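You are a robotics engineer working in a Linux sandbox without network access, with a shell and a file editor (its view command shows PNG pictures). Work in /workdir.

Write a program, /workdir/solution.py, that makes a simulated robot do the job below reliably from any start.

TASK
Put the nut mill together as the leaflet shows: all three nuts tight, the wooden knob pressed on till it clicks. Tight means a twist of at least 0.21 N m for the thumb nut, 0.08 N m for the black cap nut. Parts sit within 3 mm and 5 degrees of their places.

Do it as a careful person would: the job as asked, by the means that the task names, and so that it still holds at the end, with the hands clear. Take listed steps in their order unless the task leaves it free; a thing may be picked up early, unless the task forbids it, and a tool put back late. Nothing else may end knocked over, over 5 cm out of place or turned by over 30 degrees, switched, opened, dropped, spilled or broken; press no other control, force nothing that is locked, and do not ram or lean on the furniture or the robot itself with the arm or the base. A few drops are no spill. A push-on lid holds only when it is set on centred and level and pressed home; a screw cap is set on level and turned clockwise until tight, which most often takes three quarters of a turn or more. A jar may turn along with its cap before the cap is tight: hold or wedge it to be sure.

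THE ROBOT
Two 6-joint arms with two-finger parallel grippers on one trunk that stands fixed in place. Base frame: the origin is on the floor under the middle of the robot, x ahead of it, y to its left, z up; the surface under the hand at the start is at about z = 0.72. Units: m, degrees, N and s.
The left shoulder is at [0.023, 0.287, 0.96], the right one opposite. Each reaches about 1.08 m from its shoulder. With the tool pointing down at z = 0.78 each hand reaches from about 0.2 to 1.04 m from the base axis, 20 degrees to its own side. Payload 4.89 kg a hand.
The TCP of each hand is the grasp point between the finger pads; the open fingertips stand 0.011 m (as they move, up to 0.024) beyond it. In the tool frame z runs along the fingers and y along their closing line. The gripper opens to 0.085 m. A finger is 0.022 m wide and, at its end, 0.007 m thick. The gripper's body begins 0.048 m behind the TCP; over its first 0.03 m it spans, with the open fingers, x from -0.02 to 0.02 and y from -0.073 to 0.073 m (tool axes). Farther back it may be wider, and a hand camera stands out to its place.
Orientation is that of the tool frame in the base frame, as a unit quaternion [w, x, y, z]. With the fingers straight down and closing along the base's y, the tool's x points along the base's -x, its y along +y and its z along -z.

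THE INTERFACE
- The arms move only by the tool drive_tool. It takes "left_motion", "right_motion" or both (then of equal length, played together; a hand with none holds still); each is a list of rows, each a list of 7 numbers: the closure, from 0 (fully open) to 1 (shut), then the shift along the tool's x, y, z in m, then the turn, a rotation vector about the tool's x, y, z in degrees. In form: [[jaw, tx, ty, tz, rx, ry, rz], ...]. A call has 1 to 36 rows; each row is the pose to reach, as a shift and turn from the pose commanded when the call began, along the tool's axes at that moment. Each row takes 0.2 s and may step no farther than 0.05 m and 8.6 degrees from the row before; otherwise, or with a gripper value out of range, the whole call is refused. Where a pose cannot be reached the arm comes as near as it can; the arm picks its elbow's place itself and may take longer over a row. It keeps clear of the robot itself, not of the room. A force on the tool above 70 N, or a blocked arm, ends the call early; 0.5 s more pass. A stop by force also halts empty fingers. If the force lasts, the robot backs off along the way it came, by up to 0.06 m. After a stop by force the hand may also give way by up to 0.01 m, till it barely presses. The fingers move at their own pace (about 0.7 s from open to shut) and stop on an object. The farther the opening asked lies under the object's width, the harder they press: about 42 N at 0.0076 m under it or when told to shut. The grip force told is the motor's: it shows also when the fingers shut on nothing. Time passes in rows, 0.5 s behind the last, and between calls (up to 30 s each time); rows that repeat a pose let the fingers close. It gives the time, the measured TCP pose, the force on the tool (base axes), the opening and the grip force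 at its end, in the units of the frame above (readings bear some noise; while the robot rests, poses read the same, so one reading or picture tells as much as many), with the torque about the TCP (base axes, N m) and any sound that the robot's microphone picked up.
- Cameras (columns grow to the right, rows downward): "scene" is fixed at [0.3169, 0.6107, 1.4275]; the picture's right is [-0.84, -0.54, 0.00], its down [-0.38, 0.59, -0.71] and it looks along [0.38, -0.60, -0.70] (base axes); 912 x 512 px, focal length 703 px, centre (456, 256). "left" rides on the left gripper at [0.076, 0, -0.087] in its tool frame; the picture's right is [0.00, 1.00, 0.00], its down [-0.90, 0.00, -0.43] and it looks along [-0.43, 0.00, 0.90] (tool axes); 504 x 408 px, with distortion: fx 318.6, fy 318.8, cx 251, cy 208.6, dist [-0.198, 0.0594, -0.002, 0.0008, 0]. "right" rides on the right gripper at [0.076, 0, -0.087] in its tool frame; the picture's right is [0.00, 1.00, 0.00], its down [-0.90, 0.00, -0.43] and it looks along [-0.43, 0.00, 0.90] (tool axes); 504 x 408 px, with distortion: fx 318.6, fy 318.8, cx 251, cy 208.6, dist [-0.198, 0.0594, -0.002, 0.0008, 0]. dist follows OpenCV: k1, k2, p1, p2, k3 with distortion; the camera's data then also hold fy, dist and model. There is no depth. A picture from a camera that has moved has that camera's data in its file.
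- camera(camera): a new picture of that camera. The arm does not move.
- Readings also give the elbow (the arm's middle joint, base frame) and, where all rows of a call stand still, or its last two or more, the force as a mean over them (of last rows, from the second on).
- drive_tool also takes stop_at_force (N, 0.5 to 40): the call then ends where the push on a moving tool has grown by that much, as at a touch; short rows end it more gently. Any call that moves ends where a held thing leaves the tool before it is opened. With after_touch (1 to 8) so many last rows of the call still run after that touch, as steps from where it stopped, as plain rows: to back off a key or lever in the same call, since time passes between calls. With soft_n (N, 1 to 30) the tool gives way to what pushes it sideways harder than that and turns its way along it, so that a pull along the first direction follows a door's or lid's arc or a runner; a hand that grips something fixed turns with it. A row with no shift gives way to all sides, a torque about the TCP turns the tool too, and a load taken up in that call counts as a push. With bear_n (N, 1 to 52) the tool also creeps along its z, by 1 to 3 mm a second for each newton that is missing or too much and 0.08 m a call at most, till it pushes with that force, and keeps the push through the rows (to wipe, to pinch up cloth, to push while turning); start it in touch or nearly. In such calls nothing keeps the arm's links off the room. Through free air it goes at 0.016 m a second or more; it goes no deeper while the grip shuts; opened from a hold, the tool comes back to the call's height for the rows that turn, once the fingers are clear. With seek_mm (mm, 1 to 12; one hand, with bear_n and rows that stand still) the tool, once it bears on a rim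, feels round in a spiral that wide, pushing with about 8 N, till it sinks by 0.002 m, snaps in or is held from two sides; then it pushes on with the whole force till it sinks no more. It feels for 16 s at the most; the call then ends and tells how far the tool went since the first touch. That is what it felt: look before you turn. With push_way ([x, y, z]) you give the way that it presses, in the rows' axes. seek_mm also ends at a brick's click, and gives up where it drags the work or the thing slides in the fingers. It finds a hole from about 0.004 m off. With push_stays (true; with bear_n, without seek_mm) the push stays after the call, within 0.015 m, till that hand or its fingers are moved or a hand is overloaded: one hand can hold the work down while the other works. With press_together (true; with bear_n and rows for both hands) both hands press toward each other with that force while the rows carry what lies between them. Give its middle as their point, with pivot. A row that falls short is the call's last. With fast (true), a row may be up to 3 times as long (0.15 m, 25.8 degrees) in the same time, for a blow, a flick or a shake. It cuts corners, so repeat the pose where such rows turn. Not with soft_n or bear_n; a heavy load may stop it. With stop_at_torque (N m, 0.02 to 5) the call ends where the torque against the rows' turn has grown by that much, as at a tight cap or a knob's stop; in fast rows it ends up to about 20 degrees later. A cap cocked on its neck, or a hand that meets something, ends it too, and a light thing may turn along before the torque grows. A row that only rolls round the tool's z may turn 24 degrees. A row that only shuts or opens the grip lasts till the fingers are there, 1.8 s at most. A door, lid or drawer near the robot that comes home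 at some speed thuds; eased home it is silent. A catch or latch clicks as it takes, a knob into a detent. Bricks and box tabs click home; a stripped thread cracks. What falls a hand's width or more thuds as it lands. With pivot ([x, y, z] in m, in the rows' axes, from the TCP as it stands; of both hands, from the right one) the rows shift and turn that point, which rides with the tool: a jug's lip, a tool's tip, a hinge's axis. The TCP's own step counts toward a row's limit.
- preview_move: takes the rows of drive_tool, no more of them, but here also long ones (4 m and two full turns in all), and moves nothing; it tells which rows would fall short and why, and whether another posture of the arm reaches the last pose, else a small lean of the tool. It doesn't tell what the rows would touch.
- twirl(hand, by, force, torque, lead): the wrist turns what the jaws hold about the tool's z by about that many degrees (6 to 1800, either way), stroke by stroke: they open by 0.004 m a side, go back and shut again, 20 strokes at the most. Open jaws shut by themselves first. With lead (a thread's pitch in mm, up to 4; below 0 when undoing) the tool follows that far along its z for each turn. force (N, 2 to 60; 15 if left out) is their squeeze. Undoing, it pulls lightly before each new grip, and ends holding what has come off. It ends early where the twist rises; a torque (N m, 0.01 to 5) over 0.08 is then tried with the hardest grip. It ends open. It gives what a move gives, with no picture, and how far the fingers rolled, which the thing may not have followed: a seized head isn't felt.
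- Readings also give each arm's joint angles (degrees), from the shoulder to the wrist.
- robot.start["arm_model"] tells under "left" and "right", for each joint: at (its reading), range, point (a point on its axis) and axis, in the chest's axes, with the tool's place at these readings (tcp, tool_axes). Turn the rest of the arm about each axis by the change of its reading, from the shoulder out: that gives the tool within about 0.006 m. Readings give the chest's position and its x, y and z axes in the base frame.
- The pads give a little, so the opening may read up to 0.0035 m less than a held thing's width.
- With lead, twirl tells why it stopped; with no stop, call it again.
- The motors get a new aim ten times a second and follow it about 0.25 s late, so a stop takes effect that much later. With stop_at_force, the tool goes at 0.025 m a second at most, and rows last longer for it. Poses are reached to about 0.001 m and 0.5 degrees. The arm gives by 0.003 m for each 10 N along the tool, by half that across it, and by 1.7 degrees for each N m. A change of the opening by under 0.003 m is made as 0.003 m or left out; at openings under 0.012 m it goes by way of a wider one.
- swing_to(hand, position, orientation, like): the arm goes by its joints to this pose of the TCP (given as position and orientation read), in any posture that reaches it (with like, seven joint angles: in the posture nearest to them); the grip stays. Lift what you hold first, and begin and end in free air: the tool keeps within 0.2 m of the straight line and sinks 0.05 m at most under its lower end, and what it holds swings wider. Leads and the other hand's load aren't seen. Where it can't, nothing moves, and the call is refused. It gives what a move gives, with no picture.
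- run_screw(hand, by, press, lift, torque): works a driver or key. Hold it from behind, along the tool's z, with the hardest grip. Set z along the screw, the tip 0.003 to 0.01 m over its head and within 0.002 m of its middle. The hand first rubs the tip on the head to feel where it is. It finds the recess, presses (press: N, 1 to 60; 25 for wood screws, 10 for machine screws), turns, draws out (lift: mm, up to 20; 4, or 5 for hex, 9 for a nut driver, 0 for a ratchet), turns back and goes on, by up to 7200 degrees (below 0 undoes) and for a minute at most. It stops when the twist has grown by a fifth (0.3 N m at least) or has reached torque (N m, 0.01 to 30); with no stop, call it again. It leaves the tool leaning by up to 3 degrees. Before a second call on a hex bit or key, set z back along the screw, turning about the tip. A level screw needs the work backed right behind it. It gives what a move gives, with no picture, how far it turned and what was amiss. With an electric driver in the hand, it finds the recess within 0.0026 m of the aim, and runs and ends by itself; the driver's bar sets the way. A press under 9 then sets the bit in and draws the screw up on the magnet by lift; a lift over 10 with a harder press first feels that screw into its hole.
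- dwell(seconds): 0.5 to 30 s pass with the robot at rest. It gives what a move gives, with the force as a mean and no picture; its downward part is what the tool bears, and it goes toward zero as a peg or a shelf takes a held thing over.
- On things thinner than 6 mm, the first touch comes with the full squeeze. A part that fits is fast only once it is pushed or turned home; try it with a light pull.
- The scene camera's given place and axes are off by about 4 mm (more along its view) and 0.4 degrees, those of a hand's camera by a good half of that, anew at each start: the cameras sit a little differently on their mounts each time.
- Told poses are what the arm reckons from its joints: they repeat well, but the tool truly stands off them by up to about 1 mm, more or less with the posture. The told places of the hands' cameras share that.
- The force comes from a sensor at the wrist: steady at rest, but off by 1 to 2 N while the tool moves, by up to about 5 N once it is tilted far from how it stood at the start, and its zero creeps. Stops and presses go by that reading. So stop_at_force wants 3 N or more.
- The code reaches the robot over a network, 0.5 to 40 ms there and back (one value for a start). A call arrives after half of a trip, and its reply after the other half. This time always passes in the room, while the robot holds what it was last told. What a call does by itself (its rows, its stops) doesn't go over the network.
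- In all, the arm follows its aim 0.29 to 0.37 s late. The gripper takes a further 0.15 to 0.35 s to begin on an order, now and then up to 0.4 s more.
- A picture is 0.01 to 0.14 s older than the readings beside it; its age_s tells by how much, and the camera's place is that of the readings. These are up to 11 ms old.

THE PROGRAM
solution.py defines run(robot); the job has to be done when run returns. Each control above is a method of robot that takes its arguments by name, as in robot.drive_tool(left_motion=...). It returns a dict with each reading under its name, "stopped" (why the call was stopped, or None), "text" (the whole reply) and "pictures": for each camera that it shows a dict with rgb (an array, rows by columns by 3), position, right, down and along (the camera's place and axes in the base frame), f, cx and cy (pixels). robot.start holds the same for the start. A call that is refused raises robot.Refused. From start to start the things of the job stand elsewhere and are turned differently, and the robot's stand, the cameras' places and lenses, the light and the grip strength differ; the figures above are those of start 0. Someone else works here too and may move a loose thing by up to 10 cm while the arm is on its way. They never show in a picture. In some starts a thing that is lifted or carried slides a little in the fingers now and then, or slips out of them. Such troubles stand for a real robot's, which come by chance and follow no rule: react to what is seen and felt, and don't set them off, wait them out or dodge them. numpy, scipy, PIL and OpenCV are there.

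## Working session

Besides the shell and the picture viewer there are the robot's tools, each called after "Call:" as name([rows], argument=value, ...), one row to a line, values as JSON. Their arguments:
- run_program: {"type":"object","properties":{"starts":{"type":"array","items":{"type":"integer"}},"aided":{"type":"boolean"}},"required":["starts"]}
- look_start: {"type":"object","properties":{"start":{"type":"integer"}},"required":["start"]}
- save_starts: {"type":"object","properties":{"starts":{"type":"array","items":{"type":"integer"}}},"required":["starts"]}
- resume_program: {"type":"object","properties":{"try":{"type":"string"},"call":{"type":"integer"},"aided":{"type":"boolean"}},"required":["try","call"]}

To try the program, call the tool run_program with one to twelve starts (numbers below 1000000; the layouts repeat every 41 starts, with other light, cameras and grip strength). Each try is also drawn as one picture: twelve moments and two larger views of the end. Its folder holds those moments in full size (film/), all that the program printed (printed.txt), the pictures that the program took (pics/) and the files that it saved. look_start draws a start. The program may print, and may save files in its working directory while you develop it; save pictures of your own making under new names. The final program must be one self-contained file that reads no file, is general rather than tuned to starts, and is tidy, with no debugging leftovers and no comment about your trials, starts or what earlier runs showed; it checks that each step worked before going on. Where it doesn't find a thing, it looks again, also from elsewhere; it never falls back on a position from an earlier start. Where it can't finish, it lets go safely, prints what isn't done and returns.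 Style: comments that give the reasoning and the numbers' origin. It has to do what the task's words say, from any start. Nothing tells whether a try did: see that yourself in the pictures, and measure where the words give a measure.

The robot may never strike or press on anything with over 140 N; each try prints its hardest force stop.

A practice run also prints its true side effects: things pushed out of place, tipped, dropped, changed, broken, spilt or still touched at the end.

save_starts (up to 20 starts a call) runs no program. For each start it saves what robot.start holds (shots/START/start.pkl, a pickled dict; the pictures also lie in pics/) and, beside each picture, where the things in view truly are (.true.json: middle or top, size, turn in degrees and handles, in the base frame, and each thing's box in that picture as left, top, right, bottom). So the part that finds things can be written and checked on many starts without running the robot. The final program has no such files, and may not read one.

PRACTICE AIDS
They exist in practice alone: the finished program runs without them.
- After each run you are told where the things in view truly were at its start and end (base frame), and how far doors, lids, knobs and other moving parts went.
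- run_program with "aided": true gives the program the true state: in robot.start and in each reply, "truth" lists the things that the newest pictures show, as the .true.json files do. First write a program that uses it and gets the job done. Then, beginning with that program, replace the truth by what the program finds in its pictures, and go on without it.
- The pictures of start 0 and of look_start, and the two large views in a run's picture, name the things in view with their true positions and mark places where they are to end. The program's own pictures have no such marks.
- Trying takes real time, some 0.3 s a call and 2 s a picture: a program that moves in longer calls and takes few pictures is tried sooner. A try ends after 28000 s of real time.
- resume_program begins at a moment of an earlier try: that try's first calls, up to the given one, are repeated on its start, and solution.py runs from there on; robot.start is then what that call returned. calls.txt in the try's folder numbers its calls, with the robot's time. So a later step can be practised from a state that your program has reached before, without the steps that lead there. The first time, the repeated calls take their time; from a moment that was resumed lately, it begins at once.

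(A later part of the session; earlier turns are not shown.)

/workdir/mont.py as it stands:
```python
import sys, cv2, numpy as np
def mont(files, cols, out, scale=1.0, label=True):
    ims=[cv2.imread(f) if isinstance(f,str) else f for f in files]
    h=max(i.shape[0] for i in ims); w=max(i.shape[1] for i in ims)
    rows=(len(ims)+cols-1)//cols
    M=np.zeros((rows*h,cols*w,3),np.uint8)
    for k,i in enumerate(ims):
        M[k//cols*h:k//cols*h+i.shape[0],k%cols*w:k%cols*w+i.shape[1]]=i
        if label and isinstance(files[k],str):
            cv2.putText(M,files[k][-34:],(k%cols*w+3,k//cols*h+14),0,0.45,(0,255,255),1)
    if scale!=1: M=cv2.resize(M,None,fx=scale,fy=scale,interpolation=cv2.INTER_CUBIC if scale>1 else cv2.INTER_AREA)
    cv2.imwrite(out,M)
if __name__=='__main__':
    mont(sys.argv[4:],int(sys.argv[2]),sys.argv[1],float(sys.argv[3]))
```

```bash
cd /workdir && cat src/30_vision.py && cat dev/trace.py && cat build.sh
```

```text
# ---------------------------------------------------------------- pictures

# The hand camera's nominal place on the tool, from the robot's description.
NOMINAL_MOUNT = frame((0.0757, 0, -0.087), np.array([Y, unit((-0.903, 0, -0.4295)), unit((-0.4295, 0, 0.903))]).T)

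# Mean and spread of each material's colour: log brightness, log red/green, log green/blue.
COLOURS = {
    "pine": (4.89, 0.15, 0.33, 0.22, 0.03, 0.05), "beech": (4.50, 0.25, 0.47, 0.42, 0.05, 0.08),
    "black": (4.03, 0.00, 0.00, 0.22, 0.04, 0.07), "white": (5.21, 0.01, 0.06, 0.22, 0.03, 0.04),
    "blue": (4.50, -0.32, -0.41, 0.30, 0.12, 0.10), "brass": (4.30, 0.24, 0.91, 0.40, 0.07, 0.19),
    "brown": (4.12, 0.37, 0.33, 0.32, 0.07, 0.11), "red": (4.04, 1.04, 0.25, 0.30, 0.23, 0.12),
    "steel": (4.70, 0.01, 0.04, 0.50, 0.05, 0.08), "table": (3.70, 0.26, 0.18, 0.30, 0.09, 0.09)}
# Shade darkens every material and deepens its hue, so the three numbers vary together.
SHADING = np.array([[1, -0.55, -0.5], [-0.55, 1, 0.7], [-0.5, 0.7, 1]])
PINE_RGB = np.array([150, 127, 89])  # the boards' colour under the light that these numbers stand for


def sample(image, pixels, interpolation=cv2.INTER_LINEAR):
    """The image's values at an array of (column, row) positions."""
    flat = pixels.reshape(-1, 2).astype(np.float32)
    padded = np.vstack([flat, np.zeros((256 - len(flat) % 256, 2), np.float32)]).reshape(-1, 256, 2)
    values = cv2.remap(image, padded, None, interpolation, borderMode=cv2.BORDER_REPLICATE)
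    return values.reshape(-1, *image.shape[2:])[:len(flat)].reshape(pixels.shape[:-1] + image.shape[2:])


def rim_match(inside, outside):
    """From 0.3 to 1: how well a shape's likeness on the two sides of an edge suits its outline.
    It tells the outline from glints within it and from shadows beside it."""
    inside, outside = inside / np.float32(255), outside / np.float32(255)
    return 0.3 + 0.35 * np.sqrt(inside) + 0.35 * np.sqrt(np.maximum(inside - outside, 0))


class View:
    """One picture of a hand camera, with the tool's pose and the opening at that moment."""

    def __init__(self, picture, tool, mount, gain, gap):
        self.rgb = np.asarray(picture["rgb"], np.uint8)
        # The camera's told axes have one more digit than the tool's, so they give the tool's orientation.
        axes = Rotation.from_matrix(np.array([picture["right"], picture["down"], picture["along"]]).T).as_matrix()
        self.tool = frame(tool[:3, 3], axes @ NOMINAL_MOUNT[:3, :3].T)
        self.mount, self.gain, self.gap = mount, gain, gap
        self.focal = np.array([picture["f"], picture.get("fy", picture["f"])])
        self.centre = np.array([picture["cx"], picture["cy"]])
        self.lens = np.asarray(picture.get("dist", np.zeros(5)), float)
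        self.size = np.array(self.rgb.shape[1::-1])

    @property
    def pose(self):
        return self.tool @ self.mount

    def project(self, points):
        """Pixels of points that are given in the camera's frame; those far out of view land off the picture."""
        depth = np.maximum(points[..., 2], 0.005)
        x, y = points[..., 0] / depth, points[..., 1] / depth
        r2 = np.minimum(x * x + y * y, 2.0)
        k1, k2, p1, p2, k3 = self.lens
        radial = 1 + r2 * (k1 + r2 * (k2 + r2 * k3))
        return np.stack([x * radial + 2 * p1 * x * y + p2 * (r2 + 2 * x * x),
                         y * radial + p1 * (r2 + 2 * y * y) + 2 * p2 * x * y], -1) * self.focal + self.centre

    def pixels(self, points):
        return self.project(apply(inverse(self.pose), points))

    def unblocked(self):
        """1 where the picture shows the room, 0 at its border and on the hand's own fingers."""
        mask = np.ones(self.rgb.shape[:2], np.uint8)
        to_camera = inverse(self.mount)
        for side in (1, -1):
            for solid in finger_shape(round(self.gap / MM)).solids:
                corners = [np.c_[solid.outline.loops[0], np.full(len(solid.outline.loops[0]), height)]
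                           for height in (solid.bottom, solid.top)]
                corners = apply(solid.at, np.vstack(corners)) * (1, side, 1)
                if len(corners) > 12:
                    corners = corners[np.abs(corners[:, 1]) > self.gap / 2 - MM]
                pixels = self.project(apply(to_camera, corners))
                cv2.fillConvexPoly(mask, cv2.convexHull(np.round(pixels).astype(np.int32)), 0)
        mask[[0, -1], :] = mask[:, [0, -1]] = 0
        return cv2.erode(mask, np.ones((5, 5), np.uint8)).astype(np.float32)

    def slopes(self):
        """The picture's gradient to the right and downward, per colour, relative to the local brightness."""
        smooth = cv2.GaussianBlur(self.rgb.astype(np.float32), (0, 0), 0.7)
        level = cv2.GaussianBlur(smooth.mean(2), (0, 0), 6)[..., None] + 25
        return [cv2.Scharr(smooth, cv2.CV_32F, *way, scale=1 / 32) / level for way in ((1, 0), (0, 1))]

    def grain(self):
        """The gradient that noise alone gives: most of a picture is plain."""
        return float(np.percentile(np.linalg.norm(self.slopes[0], axis=2), 40)) + 0.003

    def materials(self):
        """For each material: how likely each pixel shows it (0 to 255). Glints give the colours long tails."""
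        logs = np.log(cv2.blur(self.rgb, (2, 2)) * self.gain.astype(np.float32) + 8)
        features = logs @ np.array([[1 / 3, 1, 0], [1 / 3, -1, 1], [1 / 3, 0, -1]], np.float32)
        whiten, odds = np.linalg.cholesky(np.linalg.inv(SHADING)).astype(np.float32), {}
        for name, numbers in COLOURS.items():
            mean, spread = np.array(numbers, np.float32).reshape(2, 3)
            off = (features - mean) @ (whiten / spread[:, None])
            odds[name] = (1 + np.einsum("ijk,ijk->ij", off, off) / 5) ** -4 / spread.prod()
        total = sum(odds.values())
        # Black and white are steel's own darkest and brightest looks.
        odds["steel"] = odds["steel"] + odds["black"] + odds["white"]
        odds["wood"] = odds.pop("pine") + odds.pop("beech")  # a colour cast turns one into the other
        return {name: (255 * value / total).astype(np.uint8) for name, value in odds.items()}

    def likeness(self, shape):
        """How likely each pixel shows one of the shape's materials (0 to 255)."""
        return functools.reduce(cv2.add, (self.materials[colour] for colour in shape.colours))

    def outline_maps(self, shape, low, high):
        """For a window of the picture and each of 16 directions of the outward normal: how well an
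        outline of the shape runs through or right beside each pixel."""
        window = np.s_[low[1]:high[1], low[0]:high[0]]
        gx, gy = (slope[window] for slope in self.slopes)
        ways = np.c_[np.cos(np.arange(16) * np.pi / 8), np.sin(np.arange(16) * np.pi / 8)].astype(np.float32)
        across = [np.linalg.norm(gx * c + gy * s, axis=2) for c, s in ways[:8]]
        clear = [np.maximum(across[k] - 1.2 * across[k - 4] - self.grain, 0) for k in range(8)]
        own = self.likeness(shape)[window]
        beside = [cv2.warpAffine(own, np.c_[np.eye(2), -2 * way], own.shape[::-1]) for way in ways]
        return np.array([cv2.blur(clear[k % 8] / (clear[k % 8] + 0.05) * rim_match(beside[k - 8], beside[k]), (3, 3))
                         for k in range(16)])

    def edge_peaks(self, shape, pixels, normals, reach):
        """Along each normal: the offsets (pixels) of the three strongest edges, and their strengths from 0 to 1."""
        offsets = np.arange(-reach - 0.5, reach + 0.6, 0.5)
        tangents = normals[:, ::-1] * (1, -1)
        line = pixels[:, None] + offsets[:, None] * normals[:, None]
        lines = np.array([line + side * tangents[:, None] for side in (-0.7, 0.7)])
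        gx, gy = (sample(slope, lines, cv2.INTER_CUBIC).mean(0) for slope in self.slopes)
        across = np.linalg.norm(gx * normals[:, None, :1] + gy * normals[:, None, 1:], axis=2)
        along = np.linalg.norm(gx * tangents[:, None, :1] + gy * tangents[:, None, 1:], axis=2)
        left, mid, right = across[:, :-2], across[:, 1:-1], across[:, 2:]
        clear = np.maximum(mid - 1.2 * along[:, 1:-1] - self.grain, 0)
        strength = np.where((mid > left) & (mid >= right), clear / (clear + 0.03), 0)
        strength *= rim_match(*sample(self.likeness(shape), np.array([line[:, 1:-1] + side * normals[:, None] for side in (-2, 2)])))
        place = offsets[1:-1] + 0.25 * (left - right) / np.minimum(left - 2 * mid + right, -1e-9)
        best = np.argsort(-strength, 1)[:, :3]
        return np.take_along_axis(np.clip(place, -reach - 1, reach + 1), best, 1), np.take_along_axis(strength, best, 1)


# ---------------------------------------------------------------- fitting shapes to pictures

class Thing:
    """A shape at a pose in the base frame, with the score of the fit that put it there."""

    def __init__(self, shape, pose, score=0.0):
        self.shape, self.pose, self.score = shape, pose, score

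    @property
    def middle(self):
        return apply(self.pose, self.shape.middle)

    @property
    def axis(self):
        return self.pose[:3, 2]

    def distance(self, points):
        return self.shape.distance(apply(inverse(self.pose), points))


def in_sight(points, eye, things):
    """Which of the points no thing hides from the eye."""
    shown = np.ones(len(points), bool)
    for thing in things:
        into = inverse(thing.pose)
        shown[shown] = ~thing.shape.hides(apply(into, points[shown]), apply(into, eye))
    return shown


def outline_in(view, thing, others=()):
    """The thing's edge points that show in this view, in its own frame: place, direction and weight."""
    eye = view.pose[:3, 3]
    points, tangents, weights = thing.shape.contour(apply(inverse(thing.pose), eye))
    placed = apply(thing.pose, points)
    shown = sample(view.unblocked, view.pixels(placed)) > 0.99
    shown[shown] = in_sight(placed[shown], eye, others)
    return points[shown], tangents[shown], weights[shown]


def linearise(view, pose, points, tangents):
    """Pixels and normals of edge points, and how far each moves along its normal per m of shift in the camera's frame."""
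    to_camera = inverse(view.pose) @ pose
    seen = apply(to_camera, points)
    pixels = view.project(seen)
    rates = np.stack([(view.project(seen + 1e-5 * axis) - pixels) / 1e-5 for axis in (X, Y, Z)], -1)
    normals = unit(np.einsum("nij,nj->ni", rates, tangents @ to_camera[:3, :3].T))[:, ::-1] * (1, -1)
    return seen, pixels, normals, np.einsum("ni,nij->nj", normals, rates)


def robust_step(rates, offsets, strengths, weights, stiffness, pull, width):
    """The change of the unknowns that lays most edge points on edges; each may choose among its peaks."""
    step, rows = np.zeros(rates.shape[1]), np.arange(len(rates))
    for _ in range(4):
        misses = offsets - (rates @ step)[:, None]
        merit = strengths / (1 + (misses / width) ** 2) ** 2
        chosen = np.argmax(merit, 1)
        weighted = rates.T * (merit[rows, chosen] * weights / max(width, 1.0) ** 2)
        step = np.linalg.solve(weighted @ rates + stiffness, weighted @ offsets[rows, chosen] + pull)
    return step, weighted @ rates


FINE = (3.0, 1.5, 0.9, 0.6, 0.6)  # how far off (pixels) an edge may lie in each round of a fit


def fit(shape, pose, views, slack, others=(), widths=FINE, at=None):
    """Moves a shape's pose until its edges lie on those of the pictures; gives the pose and its score.

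    slack: how far it may plausibly be off, in mm along and degrees about the axes of the frame `at`
    (if none is given: the base's axes, at the shape's middle)."""
    stiffness = np.diag(1 / (np.array(slack, float) * np.repeat((MM, np.pi / 180), 3)) ** 2)
    at = frame(apply(pose, shape.middle)) if at is None else at
    start = own = inverse(at) @ pose
    for round_, width in enumerate(widths):
        if round_ % 2 == 0:
            outlines = [outline_in(view, Thing(shape, at @ own), others) for view in views]
        blocks = []
        for view, (points, tangents, weights) in zip(views, outlines):
            if len(points):
                _, pixels, normals, rates = linearise(view, at @ own, points, tangents)
                rates = rates @ (inverse(view.pose) @ at)[:3, :3]
                blocks.append((np.c_[rates, np.cross(apply(own, points), rates)],
                               *view.edge_peaks(shape, pixels, normals, np.ceil(2 * width + 0.5)), weights))
        if not blocks:
            return pose, 0.0
        rates, offsets, strengths, weights = (np.concatenate(column) for column in zip(*blocks))
        step, _ = robust_step(rates, offsets, strengths, weights, stiffness, -stiffness @ unscrew(own @ inverse(start)), width)
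        own = screw(step) @ own
    support = np.max(strengths * np.exp(-0.5 * ((offsets - (rates @ step)[:, None]) / 0.8) ** 2), 1)
    return at @ own, float(support @ weights / (weights.sum() + 5))


def best_fit(shape, starts, views, slack, others=(), widths=FINE):
    """The best of the fits from several starts, and its score. The slack counts in the shape's own frame."""
    return max((fit(shape, start, views, slack, others, widths, start) for start in starts), key=lambda pair: pair[1])


def calibrate(mount, things, views, widths=(4.0, 2.5, 1.5, 1.0, 0.7, 0.6, 0.6)):
    """Fits the camera's place on the tool together with the things' poses; both are changed in place."""
    units = np.repeat((MM, np.pi / 180), 3)
    stiffness = np.diag(np.r_[(2.5, 2.5, 2.5, 0.3, 0.3, 0.3) * units, np.tile(10 * units, len(things))] ** -2.0)
    for width in widths:
        blocks = []
        for view, (k, thing) in itertools.product(views, enumerate(things, 1)):
            points, tangents, weights = outline_in(view, thing, [other for other in things if other is not thing])
            if len(points):
                seen, pixels, normals, rates = linearise(view, thing.pose, points, tangents)
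                own = rates @ (inverse(view.pose) @ thing.pose)[:3, :3]
                row = np.zeros((len(points), len(stiffness)))
                row[:, :6] = -np.c_[rates, np.cross(seen, rates)]
                row[:, 6 * k:6 * k + 6] = np.c_[own, np.cross(points, own)]
                blocks.append((row, *view.edge_peaks(thing.shape, pixels, normals, np.ceil(2 * width + 0.5)), weights))
        pull = -stiffness[:, :6] @ unscrew(inverse(NOMINAL_MOUNT) @ mount)
        step, _ = robust_step(*(np.concatenate(column) for column in zip(*blocks)), stiffness, pull, width)
        mount[:] = mount @ screw(step[:6])
        for k, thing in enumerate(things, 1):
            thing.pose = thing.pose @ screw(step[6 * k:6 * k + 6])


# ======== development logging
import pickle, sys, time, traceback, resource
np.set_printoptions(precision=1, suppress=True, linewidth=200)
_T = open('trace.txt', 'w'); _V = open('views.pkl', 'wb'); _S = dict(n=0, bench=None, truth={}, t=0)
def _where():
    skip = ('drive', 'move', '<lambda>', 'persist', 'run', '<genexpr>', '<listcomp>', 'try_to_go', '<module>')
    return '/'.join(f.name for f in traceback.extract_stack() if f.filename.endswith('solution.py') and f.name not in skip and f.name[0] != '_')
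def _log(*a): print(*a, file=_T, flush=True)
def _rel(pose):
    b = _S['bench']; return inverse(b.mill.pose) @ pose if b and b.mill else pose
def _p6(pose): return unscrew(pose) * np.repeat((1000, 57.296), 3)
_take = Arm.take_reply
def _take2(self, reply, trust):
    aim = self.aim; r = _take(self, reply, trust); _S['t'] = reply['t']
    extra = {k[:50]: str(v)[:160] for k, v in reply.items() if not (k.startswith(('left_', 'right_', 'chest', 'stop')) or k in ('text', 'pictures', 'truth', 't') or 'joints allow' in k)}
    _log('%6.1f' % reply['t'], self.side[0], _rel(self.pose)[:3, 3] * 1000, 'off', (self.pose - aim)[:3, 3] * 1000, '%.1fd' % apart(aim, self.pose)[1], 'F', self.force,
         'Mz %.2f' % self.read('moment')[2], 'gap %.1f' % (self.gap * 1000), _where(), ('STOP ' + r[:110]) if r else '', extra or '')
    return r
Arm.take_reply = _take2
def _look(self):
    r = self.robot.camera(camera=self.side); pic = r['pictures'][self.side]
    v = View(pic, self.pose, self.mount, self.gain, self.gap); v.n = _S['n']; _S['n'] += 1; b = _S['bench']
    v.truth = r.get('truth') or []
    meta = {k: x for k, x in pic.items() if k != 'rgb'}
    pickle.dump(dict(n=v.n, t=_S['t'], where=_where(), side=self.side, png=cv2.imencode('.png', v.rgb)[1], meta=meta, pose=self.pose, mount=self.mount.copy(), gain=self.gain.copy(), gap=self.gap,
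                     truth=v.truth, things=[(t.shape.name, t.pose, t in b.mounted) for t in b.things], load=self.load and (self.load.shape.name, self.load.pose)), _V); _V.flush()
    _log('       view', v.n, _where())
    return v
Arm.look = _look
_NAMES = {'bush': 'white bush', 'collar': 'blue collar', 'cap nut': 'black cap nut', 'crank': 'mill crank', 'hopper': 'red hopper', 'drawer': 'catch drawer', 'bridge': 'black bridge', 'knob': 'wooden knob', 'parts board': 'mill parts board'}
def _err(shape, pose, views):
    c = [t for v in views[-1:] for t in getattr(v, 'truth', []) if t['name'] == _NAMES.get(shape.name, shape.name)]
    if not c: return ''
    m = apply(pose, shape.middle); t = min(c, key=lambda t: np.linalg.norm(m - t['centre']))
    return 'ERR %s tilt %.0f/%s' % ((m - t['centre']) * 1000, angle_between(pose[:3, 2], Z), t.get('tilt'))
_fit = fit
def fit(shape, pose, views, slack, others=(), widths=FINE, at=None):
    out, score = _fit(shape, pose, views, slack, others, widths, at); w = _where()
    if not w.endswith(('judged/fit', 'face/fit', 'find_crank/fit')):
        _log('         fit', shape.name, w.split('/')[-2], [v.n for v in views], 'score %.2f' % score, 'moved', (apply(out, shape.middle) - apply(pose, shape.middle)) * 1000, '%.1fd' % apart(pose, out)[1], _err(shape, out, views))
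    return out, score
_settle = settle
def settle(shape, poses, views, known):
    t = _settle(shape, poses, views, known)
    if 'look_closely' in _where(): _log('         settle', shape.name, [v.n for v in views], 'score %.2f' % t.score, _rel(frame(t.middle))[:3, 3] * 1000, _err(shape, t.pose, views))
    return t
_find = Search.find
def _find2(self, shape, *a, **k):
    t = _find(self, shape, *a, **k); _log('         found', shape.name, 'score %.2f' % t.score, t.middle * 1000, 'yaw %.0f' % heading(t.pose), next((e for e in (_err(shape, t.pose, [v]) for v in self.views) if e), '')); return t
Search.find = _find2
_pick = pick
def pick(bench, part, plan):
    g = plan.grip; _log('       PLAN', part.shape.name, plan.arm.side, 'cost %.1f/%.1f' % (plan.cost, g.cost), 'width %.0f' % (g.width * 1000), 'lean %.0f -> %.0f' % (leaning(plan.start @ g.pose), leaning(plan.way[-1] @ g.pose)), 'grip', _p6(g.pose)[:3])
    return _pick(bench, part, plan)
_stroke = Spanner.stroke
def _stroke2(self, torque):
    r = _stroke(self, torque); _log('       STROKE to %.0f of %d twist %.3f' % (self.angle, self.twirl.span, r)); return r
Spanner.stroke = _stroke2
_trouble = Trouble.__init__
def _trouble2(self, *a): _log('TROUBLE', a[0], _where()); Exception.__init__(self, *a)
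Trouble.__init__ = _trouble2
_persist = persist
def persist(bench, name, step, tries=3):
    _S['bench'] = bench; _log('=====', name); c = time.process_time()
    try: ok = _persist(bench, name, step, tries)
    except Exception:
        _log(traceback.format_exc()); print(traceback.format_exc()[-600:]); ok = False
    if not ok and name in ('drawer', 'hopper', 'first thumb nut', 'second thumb nut', 'crank turned for the knob'):
        print('SKIPPED', name); ok = True
        with contextlib.suppress(Trouble): recover(bench)
    _log('      ', name, 'cpu %.0f' % (time.process_time() - c), 'rss', resource.getrusage(0).ru_maxrss // 1000, 'mounts', [_p6(inverse(NOMINAL_MOUNT) @ a.mount) for a in bench.arms] if name[:4] == 'find' else '')
    return ok
#!/bin/bash
cd /workdir; cat src/[0-9]*.py "$@" > solution.py; python -m py_compile solution.py
```

```bash
cd /workdir && cat mock.py && cat vl.py && cat tl.sh
```

```text
"""Kinematic stand-in for the robot: catches Python bugs and planning failures. Vision is stubbed."""
import glob,pickle,sys,time,traceback,resource
exec(''.join(open(f).read() for f in sorted(glob.glob('/workdir/src/[0-9]*.py'))))
np.set_printoptions(precision=3,suppress=True,linewidth=160)
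SH=dict(mill=MILL,lboard=LEFT_BOARD,rboard=RIGHT_BOARD,drawer=DRAWER,ring=RING,hopper=HOPPER,shaft=SHAFT,bridge=BRIDGE,nut=NUT,bush=BUSH,collar=COLLAR,crank=CRANK,cap=CAP,knob=KNOB)
VERBOSE=False
class Refused(Exception): pass
class Robot:
    Refused=Refused
    def __init__(s,start):
        F=pickle.load(open('/workdir/v/found%d.pkl'%start,'rb')); s.W={}
        for h in F.values():
            for k,p in h.items():
                if k.rstrip('2') in SH: s.W[k]=Thing(SH[k.rstrip('2')],p.copy(),.5)
        s.mill=s.W['mill']; s.t=0; s.calls=0; s.pics=0
        s.pose={'left':frame((.65,.12,1.005))@DOWN,'right':frame((.65,-.38,1.02))@DOWN}; s.gap={'left':FULL_GAP,'right':FULL_GAP}
        s.hold={'left':None,'right':None}; s.M={'left':0,'right':0}; s.spin={}; s.heard=None; s.clicked=False
        s.start=s.reply(None)
    def reply(s,stopped):
        r={'stopped':stopped,'t':s.t}
        for h in s.pose:
            r[h+'_position']=s.pose[h][:3,3].copy(); r[h+'_orientation']=np.roll(Rotation.from_matrix(s.pose[h][:3,:3]).as_quat(),1)
            r[h+'_finger_gap']=s.gap[h]; r[h+'_contact_force']=[0,0,0]; r[h+'_moment']=[0,0,s.M[h]]
        if s.heard: r['heard']=s.heard; s.heard=None
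        return r
    def camera(s,camera):
        s.pics+=1; s.t+=.1; c=s.pose[camera]@NOMINAL_MOUNT
        return {'pictures':{camera:dict(rgb=np.zeros((408,504,3),np.uint8),right=c[:3,0],down=c[:3,1],along=c[:3,2],f=318.,cx=251,cy=208)}}
    def local(s,th): return inverse(s.mill.pose)@th.pose
    def jaws(s,h,want):
        if want>s.gap[h]:
            s.gap[h]=want
            if s.hold[h]:
                n=s.hold[h][0]; s.hold[h]=None; s.M[h]=0; th=s.W[n]; p=s.local(th)[:3,3]/MM
                if VERBOSE: print('   let go',n,p,'axis',th.axis)
                if n=='drawer' and abs(p[0])<2: th.pose=s.mill.pose@shift(0,p[1]*MM,.01)
                for m,z in dict(ring=80,hopper=91.5,shaft=61,bridge=146,bush=146.5,collar=164,crank=176).items():
                    if n==m and np.hypot(*p[:2])<2:
                        if th.axis[2]<0: th.pose=th.pose@about(th.shape.middle,turn(Y,180))
                        th.pose[2,3]=s.mill.pose[2,3]+z*MM
                if n=='knob' and p[2]>150: th.pose[2,3]=s.mill.pose[2,3]+.194
            return
        if s.hold[h]: return
        best=None
        for n,th in s.W.items():
            P=apply(inverse(s.pose[h])@th.pose,th.shape.skin); tip=fingertip(s.gap[h])
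            P=P[(abs(P[:,0])<.011)&(P[:,2]<fingertip(s.gap[h])+.3*MM)&(P[:,2]>tip-.038)&(abs(P[:,1])<s.gap[h]/2)]
            if len(P) and (not best or np.ptp(P[:,1])>best[0]): best=np.ptp(P[:,1]),n
        if best and best[1]=='shaft' and s.local(s.W['shaft'])[2,3]>.05: s.gap[h]=.0086; return
        if best and best[0]>want:
            s.gap[h]=best[0]; s.hold[h]=best[1],inverse(s.pose[h])@s.W[best[1]].pose
            if VERBOSE: print('   holds',best[1],'%.1f'%(best[0]*1000),h,'lean %.0f'%leaning(s.pose[h]))
        else: s.gap[h]=want
    def drive_tool(s,left_motion=None,right_motion=None,**o):
        h='left' if left_motion else 'right'; rows=np.array(left_motion or right_motion); s.calls+=1
        assert 1<=len(rows)<=36 and 0<=rows[:,0].min() and rows[:,0].max()<=1,rows
        base=prev=s.pose[h]; stopped=None; s.t+=.6
        poses=[base@screw(np.r_[r[1:4],np.radians(r[4:])]) for r in rows]
        for a,b in zip([base]+poses,poses):
            d=unscrew(inverse(a)@b); ang=np.degrees(np.linalg.norm(d[3:])); roll=np.degrees(np.linalg.norm(d[3:5]))<.3 and np.linalg.norm(d[:3])<.002
            if np.linalg.norm(d[:3])>.05 or ang>(24 if roll else 8.6): print('ROW TOO LONG',d[:3],np.degrees(d[3:]),where())
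        room=posture(h,np.array(poses))[0].min()
        if room<0: print('  OUT OF REACH %.1f'%room,where())
        g0=s.gap[h]; s.jaws(h,(1-rows[0,0])*FULL_GAP)
        if len(rows)==1 and abs(g0-s.gap[h])>MM: s.t+=.8
        worst=(1,None)
        for p in poses:
            s.t+=max(.2,apart(s.pose[h],p)[0]/.025 if 'stop_at_force' in o else 0)
            if s.hold[h]:
                n,rel=s.hold[h]; th=s.W[n]; q=s.local(th)[:3,3]/MM; thread={'nut':(154,161),'nut2':(154,161),'cap':(188,196)}.get(n)
                turned=-np.degrees(unscrew(p@inverse(s.pose[h]))[5])
                if thread and abs(q[1])<3 and abs(q[0])<66 and q[2]>150 and q[2]<thread[1]+2.6 and (abs(turned)>.5 or n in s.spin):
                    if n=='cap' and s.spin.get(n,0)>2300 and apart(s.pose[{'left':'right','right':'left'}[h]],s.mill.pose)[0]>.3:
                        for m in('crank',)+(('knob',) if s.local(s.W['knob'])[2,3]>.15 else ()): s.W[m].pose=about(th.pose[:3,3],turn(Z,-turned))@s.W[m].pose
                    else:
                        s.spin[n]=s.spin.get(n,0)+turned; full=(thread[1]-thread[0])/1.25*360
                        th.pose[2,3]=s.mill.pose[2,3]+max(thread[0],thread[1]-s.spin[n]/360*1.25)*MM; s.M[h]=max(0,s.spin[n]-full)*.0125
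                        if s.M[h]>o.get('stop_at_torque',9): stopped='torque'
                else: th.pose=p@rel
            s.pose[h]=p
            d=s.W['drawer']; q=apply(inverse(d.pose),apply(p,(0,0,fingertip(0))))
            if s.gap[h]<MM and abs(q[0])<.01 and -.1<q[1]<0 and 0<q[2]<.05:
                y=s.local(d)[1,3]+q[1]+.1
                if y>-.0055: y=-.0055; stopped='force'
                d.pose=s.mill.pose@shift(0,y,.01)
            for n,th in s.W.items():
                if not s.hold[h] or n!=s.hold[h][0]:
                    c=clearance(arm_balls(h,p,s.gap[h],stride=2),[th],.005,-np.inf); worst=min(worst,(float(c),n))
            if stopped: break
        if o.get('bear_n',0)>=30 and not s.clicked: s.clicked=True; s.heard='click'; s.W['knob'].pose[2,3]=s.mill.pose[2,3]+.188
        if worst[0]<0 and VERBOSE: print('   touches %s %.1f'%(worst[1],worst[0]*1000),where())
        return s.reply(stopped)
def where(): return '/'.join(f.name for f in traceback.extract_stack()[3:-2] if f.name not in('drive','move','<lambda>','persist','run'))
def true_near(shape,pose,far=.012):
    c=[t for t in R.W.values() if t.shape is shape]; t=min(c,key=lambda t:np.linalg.norm(t.middle-apply(pose,shape.middle)))
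    return t if np.linalg.norm(t.middle-apply(pose,shape.middle))<far else None
def fit(shape,pose,views,slack,others=(),widths=FINE,at=None):
    t=true_near(shape,pose)
    if not t: return pose,0.05
    for v in views:
        if len(outline_in(v,t,[o for o in others if o.shape is not shape])[0])<25: print('  few edge points',shape.name,len(outline_in(v,t,others)[0]),where())
    if shape in(MILL,CRANK,DRAWER): return t.pose.copy(),.5
    return frame(t.middle-apply(pose,shape.middle))@pose,.5
def settle(shape,poses,views,known):
    t=true_near(shape,poses[0]); return Thing(shape,t.pose.copy(),.5) if t else Thing(shape,poses[0],.05)
class Search:
    def __init__(s,views,low,high,known): s.low,s.high,s.known=low,high,list(known)
    def find(s,shape,hints=(),places=5):
        for t in R.W.values():
            if t.shape is shape and np.all(t.middle[:2]>s.low) and np.all(t.middle[:2]<s.high) and not any(k.shape is shape and np.linalg.norm(k.middle-t.middle)<.02 for k in s.known): return Thing(shape,t.pose.copy(),.5)
        return Thing(shape,np.eye(4))
calibrate=face=face_mill=balance=lambda *a:None
nudged=lambda shape,poses,views:poses[8:]
colour_match=lambda *a:1.
_persist=persist
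def persist(bench,name,step,tries=2):
    t,c=R.t,time.process_time(); ok=_persist(bench,name,step,tries)
    if VERBOSE: print('== %s sim %.0f cpu %.1f'%(name,R.t-t,time.process_time()-c))
    elif time.process_time()-c>12: print('  slow %s cpu %.0f'%(name,time.process_time()-c))
    return ok
_aside=set_aside
def set_aside(bench,part,*a,**k):
    t=time.process_time(); r=_aside(bench,part,*a,**k); print('  set aside',part.shape.name,r,'%.1fs'%(time.process_time()-t)); return r
if __name__=='__main__':
    A=sys.argv[1:]; VERBOSE='v' in A; A=[a for a in A if a!='v']
    ALL=sorted(int(f[16:-4]) for f in glob.glob('/workdir/v/found*.pkl'))
    for start in ALL[int(A[0][1])::2] if A[0][0]=='h' else map(int,A):
        print('#### start',start); R=Robot(start); c=time.process_time()
        try: run(R)
        except Exception: traceback.print_exc(file=sys.stdout)
"""helpers for the views.pkl logs"""
import glob,pickle,sys,os,time
exec(''.join(open(f).read() for f in sorted(glob.glob('/workdir/src/[0-9]*.py'))))
from mont import mont
np.set_printoptions(precision=1,suppress=True,linewidth=170)
BYNAME={s.name:s for s in (MILL,LEFT_BOARD,RIGHT_BOARD,DRAWER,RING,HOPPER,SHAFT,BRIDGE,NUT,BUSH,COLLAR,CRANK,CAP,KNOB)}
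NAMES={'bush':'white bush','collar':'blue collar','cap nut':'black cap nut','crank':'mill crank','hopper':'red hopper','drawer':'catch drawer','bridge':'black bridge','knob':'wooden knob','parts board':'mill parts board'}
def runs(pat='*'): return sorted(os.path.dirname(f) for f in glob.glob('/workdir/runs/%s/views.pkl'%pat))
def entries(run):
    if isinstance(run,int): run=runs('*_start%d'%run)[-1]
    elif '/' not in run: run='/workdir/runs/'+run
    f=open(run+'/views.pkl','rb'); out=[]
    while True:
        try: out.append(pickle.load(f))
        except (EOFError,pickle.UnpicklingError): return out
def view(e,mount=None,gain=None):
    v=View(dict(e['meta'],rgb=cv2.imdecode(e['png'],1)),e['pose'],e['mount'] if mount is None else mount,e['gain'] if gain is None else gain,e['gap']); v.n=e['n']; return v
def things(e): return [Thing(BYNAME[n],p.copy()) for n,p,m in e['things']]
def truth(e,name,near=None):
    c=[t for t in e['truth'] if t['name']==NAMES.get(name,name)]
    return min(c,key=lambda t:0 if near is None else np.linalg.norm(near-t['centre'])) if c else None
def p6(pose): return unscrew(pose)*np.repeat((1000,57.296),3)
def draw(view,things,scale=2,crop=None,others=(),gamma=.7,size=None,label=None):
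    im=(255*(view.rgb[...,::-1]/255)**gamma).astype(np.uint8)
    im=cv2.resize(im,None,fx=scale,fy=scale,interpolation=cv2.INTER_CUBIC)
    for t in things:
        P,T,w=outline_in(view,t,[o for o in others if o is not t])
        px=(view.pixels(apply(t.pose,P))+.5)*scale-.5
        for (u,v),ww in zip(px,w): cv2.circle(im,(int(u*16),int(v*16)),12,(0,255,0) if ww>.8 else (255,0,255),-1,cv2.LINE_AA,4)
    if crop:
        c=(view.pixels(things[0].middle)*scale).astype(int); h=int(crop*scale/2)
        im=cv2.copyMakeBorder(im,h,h,h,h,0); c=np.clip(c,0,view.size*scale); im=im[c[1]:c[1]+2*h,c[0]:c[0]+2*h]
    if size: im=cv2.resize(im,(size,size*im.shape[0]//im.shape[1]),interpolation=cv2.INTER_AREA)
    im=cv2.rotate(im,cv2.ROTATE_180)
    if label: cv2.putText(im,label,(4,16),0,.5,(0,255,255),1,cv2.LINE_AA)
    return im
def sheet(ims,cols,path='/workdir/v/a.png'):
    ims=list(ims)+[ims[0]*0]*(-len(ims)%cols); cv2.imwrite(path,np.vstack([np.hstack(ims[k:k+cols]) for k in range(0,len(ims),cols)]))
class _R:
    start={s+k:v for s in('left','right') for k,v in dict(_position=(0.42,.45 if s=='left' else -.45,1.0),_orientation=(0,0,1,0),_finger_gap=.0854).items()}
def bench_at(e):
    b=Bench(_R); b.things=things(e); b.mill=b.things[0]; b.mounted=[t for t,x in zip(b.things,e['things']) if x[2]]
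    b.leaflet=[Thing(LEAFLET, shift(b.mill.middle[0] + 0.28, b.mill.middle[1], TABLE_Z))]
    return b
def why(b,part,plan):
    arm, grip, things = plan.arm, plan.grip, b.obstacles(part)
    take, leave = plan.start @ grip.pose, plan.way @ grip.pose
    straight = between(take, take @ STANDOFF, 0.01) + between(leave[-1], leave[-1] @ STANDOFF, 0.01)
    straight += [pose for a, c in zip(leave, leave[1:]) for pose in between(a, c, 0.01)]
    above = leave[0] if len(leave) > 1 else shift(z=0.025) @ leave[0]
    L=Thing(part.shape, inverse(grip.pose))
    return dict(reach=arm.reaches(straight),clear='%.1f'%(1000*clearance(arm_balls(arm.side, np.array(straight), grip.opening), things).min()),carry=bool(b.way(arm, take, above, grip.width,L , things)),
       ends=1000*clearance(arm_balls(arm.side,np.array([take,above]),grip.width,L),things),come=bool(b.way(arm, arm.aim, take @ STANDOFF, grip.opening, None, things + [part])))
#!/bin/bash
# tl.sh RUN_START from [to]: trace excerpt
f=$(ls -d runs/*_start$1 | tail -1)/trace.txt; [[ $1 == *_* ]] && f=runs/$1/trace.txt
sed -n "/===== $2/,/^ *$2.* cpu /p" $f | sed -e 's/stopped in row \([0-9]*\) ([a-z]* hand): the /r\1 /' -e 's/; th.*//' -e 's/  */ /g' -e 's/\[ /[/g' -e 's/ \]/]/g' -e 's/fit_[a-z_]*\///' -e 's/mount\///' -e 's/take\/pick\/pick/pick/' -e 's/locate\/look_closely\/look_at/closely/' -e 's/changed by as much as was asked//' | grep -v "^ view" | cut -c1-${3:-170}
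```

```bash
cd /workdir && cat src/35_search.py
```

```text
# ---------------------------------------------------------------- searching pictures for a shape

VOXEL = 4 * MM
FIXTURES = MILL, LEFT_BOARD, RIGHT_BOARD

# How far a thing's own z may lean as it rests (degrees): on an edge of a board, on its side or on its head.
RESTING_LEANS = {
    MILL: (0,), LEFT_BOARD: (0,), RIGHT_BOARD: (0,), DRAWER: (0, 5), BRIDGE: (0, 7), CRANK: (0, 10, 20, 32),
    RING: (0, 10, 20, 180), HOPPER: (0, 7, 14, 112, 180), SHAFT: (84, 90, 96, 102), COLLAR: range(0, 91, 18)}


@functools.cache
def stances(shape):
    """The orientations in which a shape may rest, so close that its ends move by 6 mm from one to the next."""
    step = np.degrees(6 * MM / shape.radius)

    def circle(span, spacing):
        return np.linspace(0, span, max(1, round(span / spacing)), endpoint=False)

    return np.array([turn(Z, toward) @ turn(Y, lean) @ turn(Z, spin - toward)
                     for lean in RESTING_LEANS.get(shape, range(0, 181, 18))
                     for toward in circle(360 * abs(np.sin(np.radians(lean))), max(step, 10 * bool(shape.folds)))
                     / max(abs(np.sin(np.radians(lean))), 1e-6)
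                     for spin in (circle(360 / shape.folds, step) if shape.folds else (toward,))])


@functools.cache
def stencils(shape):
    """For each stance, in voxels from the foot of the shape's middle: points in the shape, and points round it."""
    faces, colours = shape.faces
    faces = faces[colours == shape.colour]
    if shape is MILL:  # from above, its top plate with the bore is what tells it from a board
        faces = faces[faces[:, 2] > 0.083]
    inner = thinned(faces[:, :3] - 1.5 * MM * faces[:, 3:], shape.radius / 5)
    outer = faces[:, :3] + 7 * MM * faces[:, 3:]
    bare = shape.distance(outer) > 6 * MM
    outer, normals, result = outer[bare], faces[bare, 3:], []
    for stance in stances(shape):
        middle = apply(stance, shape.middle)
        foot = np.r_[middle[:2], np.min(shape.skin @ stance[2, :3])]
        inside, beside = apply(stance, inner) - foot, apply(stance, outer[abs(normals @ stance[2, :3]) < 0.5]) - foot
        inside, beside = (points[points[:, 2] > 0] for points in (inside, beside))
        result.append([np.floor(points[np.linspace(0, len(points) - 1, count).astype(int)] / VOXEL
                                + (0.5, 0.5, 0)).astype(np.int8) for points, count in ((inside, 48), (beside, 32))]
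                      + [middle[2] - foot[2]])
    return [np.array(column) for column in zip(*result)]


NUDGES = np.array(list(itertools.product(*[(-3.6, -1.8, 0, 1.8, 3.6)] * 3))) * MM


def nudged(shape, poses, views):
    """Each pose, shifted by the few mm that lay most of its outline on edges; the best come first."""
    totals = np.zeros((len(poses), len(NUDGES)))
    for view in views:
        outlines = []
        for pose in poses:
            columns = shape.contour(apply(inverse(pose), view.pose[:3, 3]), 4)
            points, tangents, weights = (column[::1 + len(column) // 90] for column in columns)
            outlines.append((*view.pixels(apply(pose, np.array([points, points + MM * tangents]))), weights))
        spread = np.vstack([outline[0] for outline in outlines])
        low = np.clip(spread.min(0).astype(int) - 16, 0, view.size - 8)
        high = np.clip(spread.max(0).astype(int) + 16, low + 8, view.size)
        maps = view.outline_maps(shape, low, high)
        moves = view.pixels(apply(poses[0], shape.middle) + NUDGES)
        moves -= moves[len(NUDGES) // 2] + low
        for total, (pixels, ahead, weights) in zip(totals, outlines):
            ways = np.round(np.arctan2(*((pixels - ahead) * (1, -1)).T) * 8 / np.pi).astype(int) % 16
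            column, row = (np.clip((pixels[:, k] + moves[:, k, None] + 0.5).astype(int), 0, high[k] - low[k] - 1) for k in (0, 1))
            weights = weights * sample(view.unblocked, pixels)
            total += maps[ways, row, column] @ weights / (weights.sum() + 15)
    return [frame(NUDGES[np.argmax(totals[k])]) @ poses[k] for k in np.argsort(-totals.max(1))]


def colour_match(thing, views, others=()):
    """The share of the thing's visible surface that has the colour it should have."""
    likely = [np.zeros(1)]
    for view in views:
        eye = view.pose[:3, 3]
        points, colours = thing.shape.surface(apply(inverse(thing.pose), eye))
        points = apply(thing.pose, points[colours == thing.shape.colour])
        pixels = view.pixels(points)
        shown = (sample(view.unblocked, pixels) > 0.99) & in_sight(points, eye, others)
        likely.append(sample(view.materials[thing.shape.colour], pixels[shown]) / 255)
    return float(np.mean(np.concatenate(likely)))


class Search:
    """The space over a patch of table, as a set of pictures shows it.

    A point inside a thing has its colour in every picture. That proposes places; the edges decide among them."""

    def __init__(self, views, low, high, known):
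        self.views, self.known = views, list(known)
        self.margin = 48  # voxels round the patch: room for the largest stencil
        self.corner = np.r_[low, TABLE_Z + VOXEL / 2] - (self.margin * VOXEL, self.margin * VOXEL, 0)
        self.cells = np.ceil(np.subtract(high, low) / VOXEL).astype(int)
        grid = np.meshgrid(*(np.arange(count + 2 * self.margin) for count in self.cells), 0, indexing="ij")
        self.floor = self.corner + np.stack(grid, -1)[:, :, 0] * VOXEL
        tall = [thing for thing in known if thing.shape is MILL]
        coarse = self.floor[::2, ::2] + 15 * MM * Z
        self.open = [cv2.resize(in_sight(coarse.reshape(-1, 3), view.pose[:3, 3], tall).reshape(coarse.shape[:2])
                                .astype(np.float32), self.floor.shape[1::-1]) for view in views]
        self.layer = functools.cache(self.layer)

    def layer(self, level):
        """For each material, the mean over the pictures of how likely it is at each voxel of one height."""
        points = self.floor + level * VOXEL * Z
        sums, count = dict.fromkeys(self.views[0].materials, 0.0), 0.5
        for view, unhidden in zip(self.views, self.open):
            pixels = view.pixels(points).astype(np.float32)
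            seen = unhidden * cv2.remap(view.unblocked, pixels, None, cv2.INTER_NEAREST)
            count = count + seen
            for name in sums:
                sums[name] = sums[name] + seen * cv2.remap(view.materials[name], pixels, None, cv2.INTER_LINEAR)
        return {name: (value / count).astype(np.uint8) for name, value in sums.items()}

    def proposals(self, shape):
        """Lists of likely poses: a list for each place, the likeliest place first."""
        inside, beside, heights = stencils(shape)
        lifts = 1 if shape in FIXTURES else 5  # a part may rest on a board and its fixtures
        levels = max(inside[..., 2].max(), beside[..., 2].max()) + lifts
        volume = np.stack([self.layer(level)[shape.colour] for level in range(levels)], -1).astype(np.int16)
        for thing in self.known:
            if shape.colour in thing.shape.colours or thing.shape.colour in ("black", "white", "steel"):
                near = np.argwhere(np.linalg.norm(self.floor[..., :2] - thing.middle[:2], axis=2) < thing.shape.radius + VOXEL)
                spots = np.c_[np.repeat(near, levels, 0), np.tile(np.arange(levels), len(near))]
                volume[tuple(spots[thing.distance(self.corner + spots * VOXEL) < 4 * MM].T)] = 0
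        volume = np.ascontiguousarray(volume.transpose(2, 0, 1))

        def scores(index, x0, y0, width, depth):
            total = np.zeros((lifts, width, depth), np.int16)
            for points, add in ((inside[index], np.add), (beside[index], np.subtract)):
                for x, y, z in (points + np.array((x0 + self.margin, y0 + self.margin, 0))).tolist():
                    add(total, volume[z:z + lifts, x:x + width, y:y + depth], out=total)
            return total

        some = range(0, len(inside), 1 + len(inside) // 500)
        best = functools.reduce(np.maximum, (scores(index, 0, 0, *self.cells).max(0) for index in some))
        while best.max() > 0:
            peak = np.array(np.unravel_index(np.argmax(best), best.shape))
            reach = max(2, round(0.3 * shape.radius / VOXEL))
            x0, y0 = np.clip(peak - reach, 0, self.cells - 2 * reach - 1)
            local = np.array([scores(index, x0, y0, 2 * reach + 1, 2 * reach + 1) for index in range(len(inside))])
            order = np.argsort(-local.max((1, 2, 3)))[:200 if shape.radius < 0.025 else 60]
            lift, x, y = np.unravel_index(local[order].reshape(len(order), -1).argmax(1), local.shape[1:])
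            middles = self.floor[x0 + x + self.margin, y0 + y + self.margin] + np.outer((lift - 0.5) * VOXEL + heights[order], Z)
            if shape.radius < 0.025:  # the colours tell where a small part is, but not which way up
                middles[:] = middles[:20].mean(0)
            yield [frame(middle) @ stance @ frame(-shape.middle) for middle, stance in zip(middles, stances(shape)[order])]
            cv2.circle(best, peak[::-1].tolist(), round(max(min(shape.radius, 0.025), shape.radius / 3) / VOXEL), 0, -1)

    def find(self, shape, hints=(), places=5):
        """The best fitting thing of this shape, with its score. `hints` are poses worth trying first."""
        found = Thing(shape, np.eye(4))
        for poses in itertools.chain(([hint] for hint in hints), itertools.islice(self.proposals(shape), places)):
            thing = settle(shape, poses, self.views, self.known)
            taken = any(np.linalg.norm(other.middle - thing.middle) < 20 * MM for other in self.known if other.shape is shape)
            if thing.score > found.score and not taken:
                found = thing
            if found.score > (DOUBTFUL if shape.radius > 0.06 and shape is not MILL else SURE):
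                break
        return found


SURE, DOUBTFUL = 0.33, 0.2


def rests(thing, known):
    """1 if the thing touches the table or another thing, toward 0 the more it would float or sink into them."""
    if thing.shape in FIXTURES:
        return 1.0
    gap = clearance(skin_balls(thing), known)
    return 1 / (1 + (max(0.0, abs(gap) - 2 * MM) / (2.5 * MM)) ** 2)


def settle(shape, poses, views, known):
    """The best fit to the pictures that any of these rough poses leads to."""
    tall = [thing for thing in known if thing.shape.bounds[1][2] > 0.03]

    def judged(start, slack=(5, 5, 5, 15, 15, 15), widths=(2.5, 1.5, 0.9, 0.6)):
        pose, edges = fit(shape, start, views, slack, tall, widths)
        thing = Thing(shape, pose)
        thing.score = edges * rests(thing, known) * min(1.0, 0.4 + colour_match(thing, views, tall))
        thing.score *= 0.85 if thing.axis[2] < -0.7 and shape is not COLLAR else 1.0  # few parts stand on their heads
        return thing

    def best_of(poses, count):
        starts = []
        for pose in nudged(shape, poses, views):
            if len(starts) < count and all(mismatch(shape, pose, start) > 7 * MM for start in starts):
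                starts.append(pose)
        return max(map(judged, starts), key=lambda thing: thing.score)

    # A second round, close about the first one's winner, gets out of a near miss.
    best = best_of(poses, 4)
    rock = np.degrees(3 * MM / shape.radius)
    rocked = [about(best.middle, screw(np.r_[0, 0, 0, np.radians(rock) * np.array(way)])) @ best.pose
              for way in itertools.product((-1.5, 0, 1.5), repeat=3)]
    best = max(best, best_of(rocked, 2), key=lambda thing: thing.score)
    # Most things stand flat. Where that fits the pictures about as well, it is the better guess.
    up = np.sign(best.axis[2]) * Z
    if angle_between(best.axis, up) < 20:
        level = judged(about(best.middle, swing(best.axis, up)) @ best.pose, (3, 3, 3, 0.01, 0.01, 5))
        if level.score > 0.93 * best.score or shape in FIXTURES:
            return level
    return best


def mismatch(shape, a, b):
    """Roughly how far the shape's surface lies apart at two poses."""
    angle = apart(a, b)[1] if shape.folds else angle_between(a[:3, 2], b[:3, 2])
    return np.linalg.norm(apply(a, shape.middle) - apply(b, shape.middle)) + np.radians(angle) * shape.radius


def face(thing, views, others):
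    """Turns a thing by half a turn if that suits the pictures better: its outline is the same both ways."""
    starts = [thing.pose, thing.pose @ turn(Z, 180)]
    thing.pose, thing.score = best_fit(thing.shape, starts, views, [0.01] * 6, others, (0.6,))


def face_ring(ring, views, others):
    """Turns the ring to where its lugs are. They are too small a share of its outline to decide a fit of the whole."""
    others = others + [Thing(BARREL, ring.pose)]
    starts = [ring.pose @ turn(Z, spin) for spin in range(0, 180, 5)]
    ring.pose, _ = best_fit(LUGS, starts, views, (0.01, 0.01, 0.01, 0.01, 0.01, 3), others, FINE[1:])


def face_mill(mill, views):
    """Turns the mill so that its opening is where the pictures show the black base plate instead of a wooden wall."""
    floor = np.array([(x, y, 11) for x in range(-30, 31, 10) for y in (-50, -45, -40)]) * MM

    def blackness(pose):
        points, seen = apply(pose, floor), [[100.0]]  # a side that no picture shows ranks between the two
        for view in views:
            pixels = view.pixels(points[in_sight(points, view.pose[:3, 3], [Thing(MILL, pose)])])
            seen.append(sample(view.materials["steel"], pixels[sample(view.unblocked, pixels) > 0.99]))
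        return np.concatenate(seen).mean()

    mill.pose = max(mill.pose, mill.pose @ turn(Z, 180), key=blackness)


def balance(gain, views, board=None):
    """Sets a camera's colour gain (in place) so that the board shows its known colour.
    Until one is found, it goes by all that looks like wood: most of that is board."""
    spots = np.array([(x, y, 8) for x in range(-130, 131, 13) for y in range(-90, 91, 15)]) * MM
    seen = [np.array([PINE_RGB / gain])]
    for view in views:
        if board:
            pixels = view.pixels(apply(board.pose, spots))
            seen.append(sample(view.rgb, pixels[sample(view.unblocked, pixels) > 0.99]))
        else:
            seen.append(view.rgb[view.materials["wood"] > 200])
        vars(view).pop("materials", None)
    gain[:] = PINE_RGB / np.median(np.vstack(seen), 0)
```

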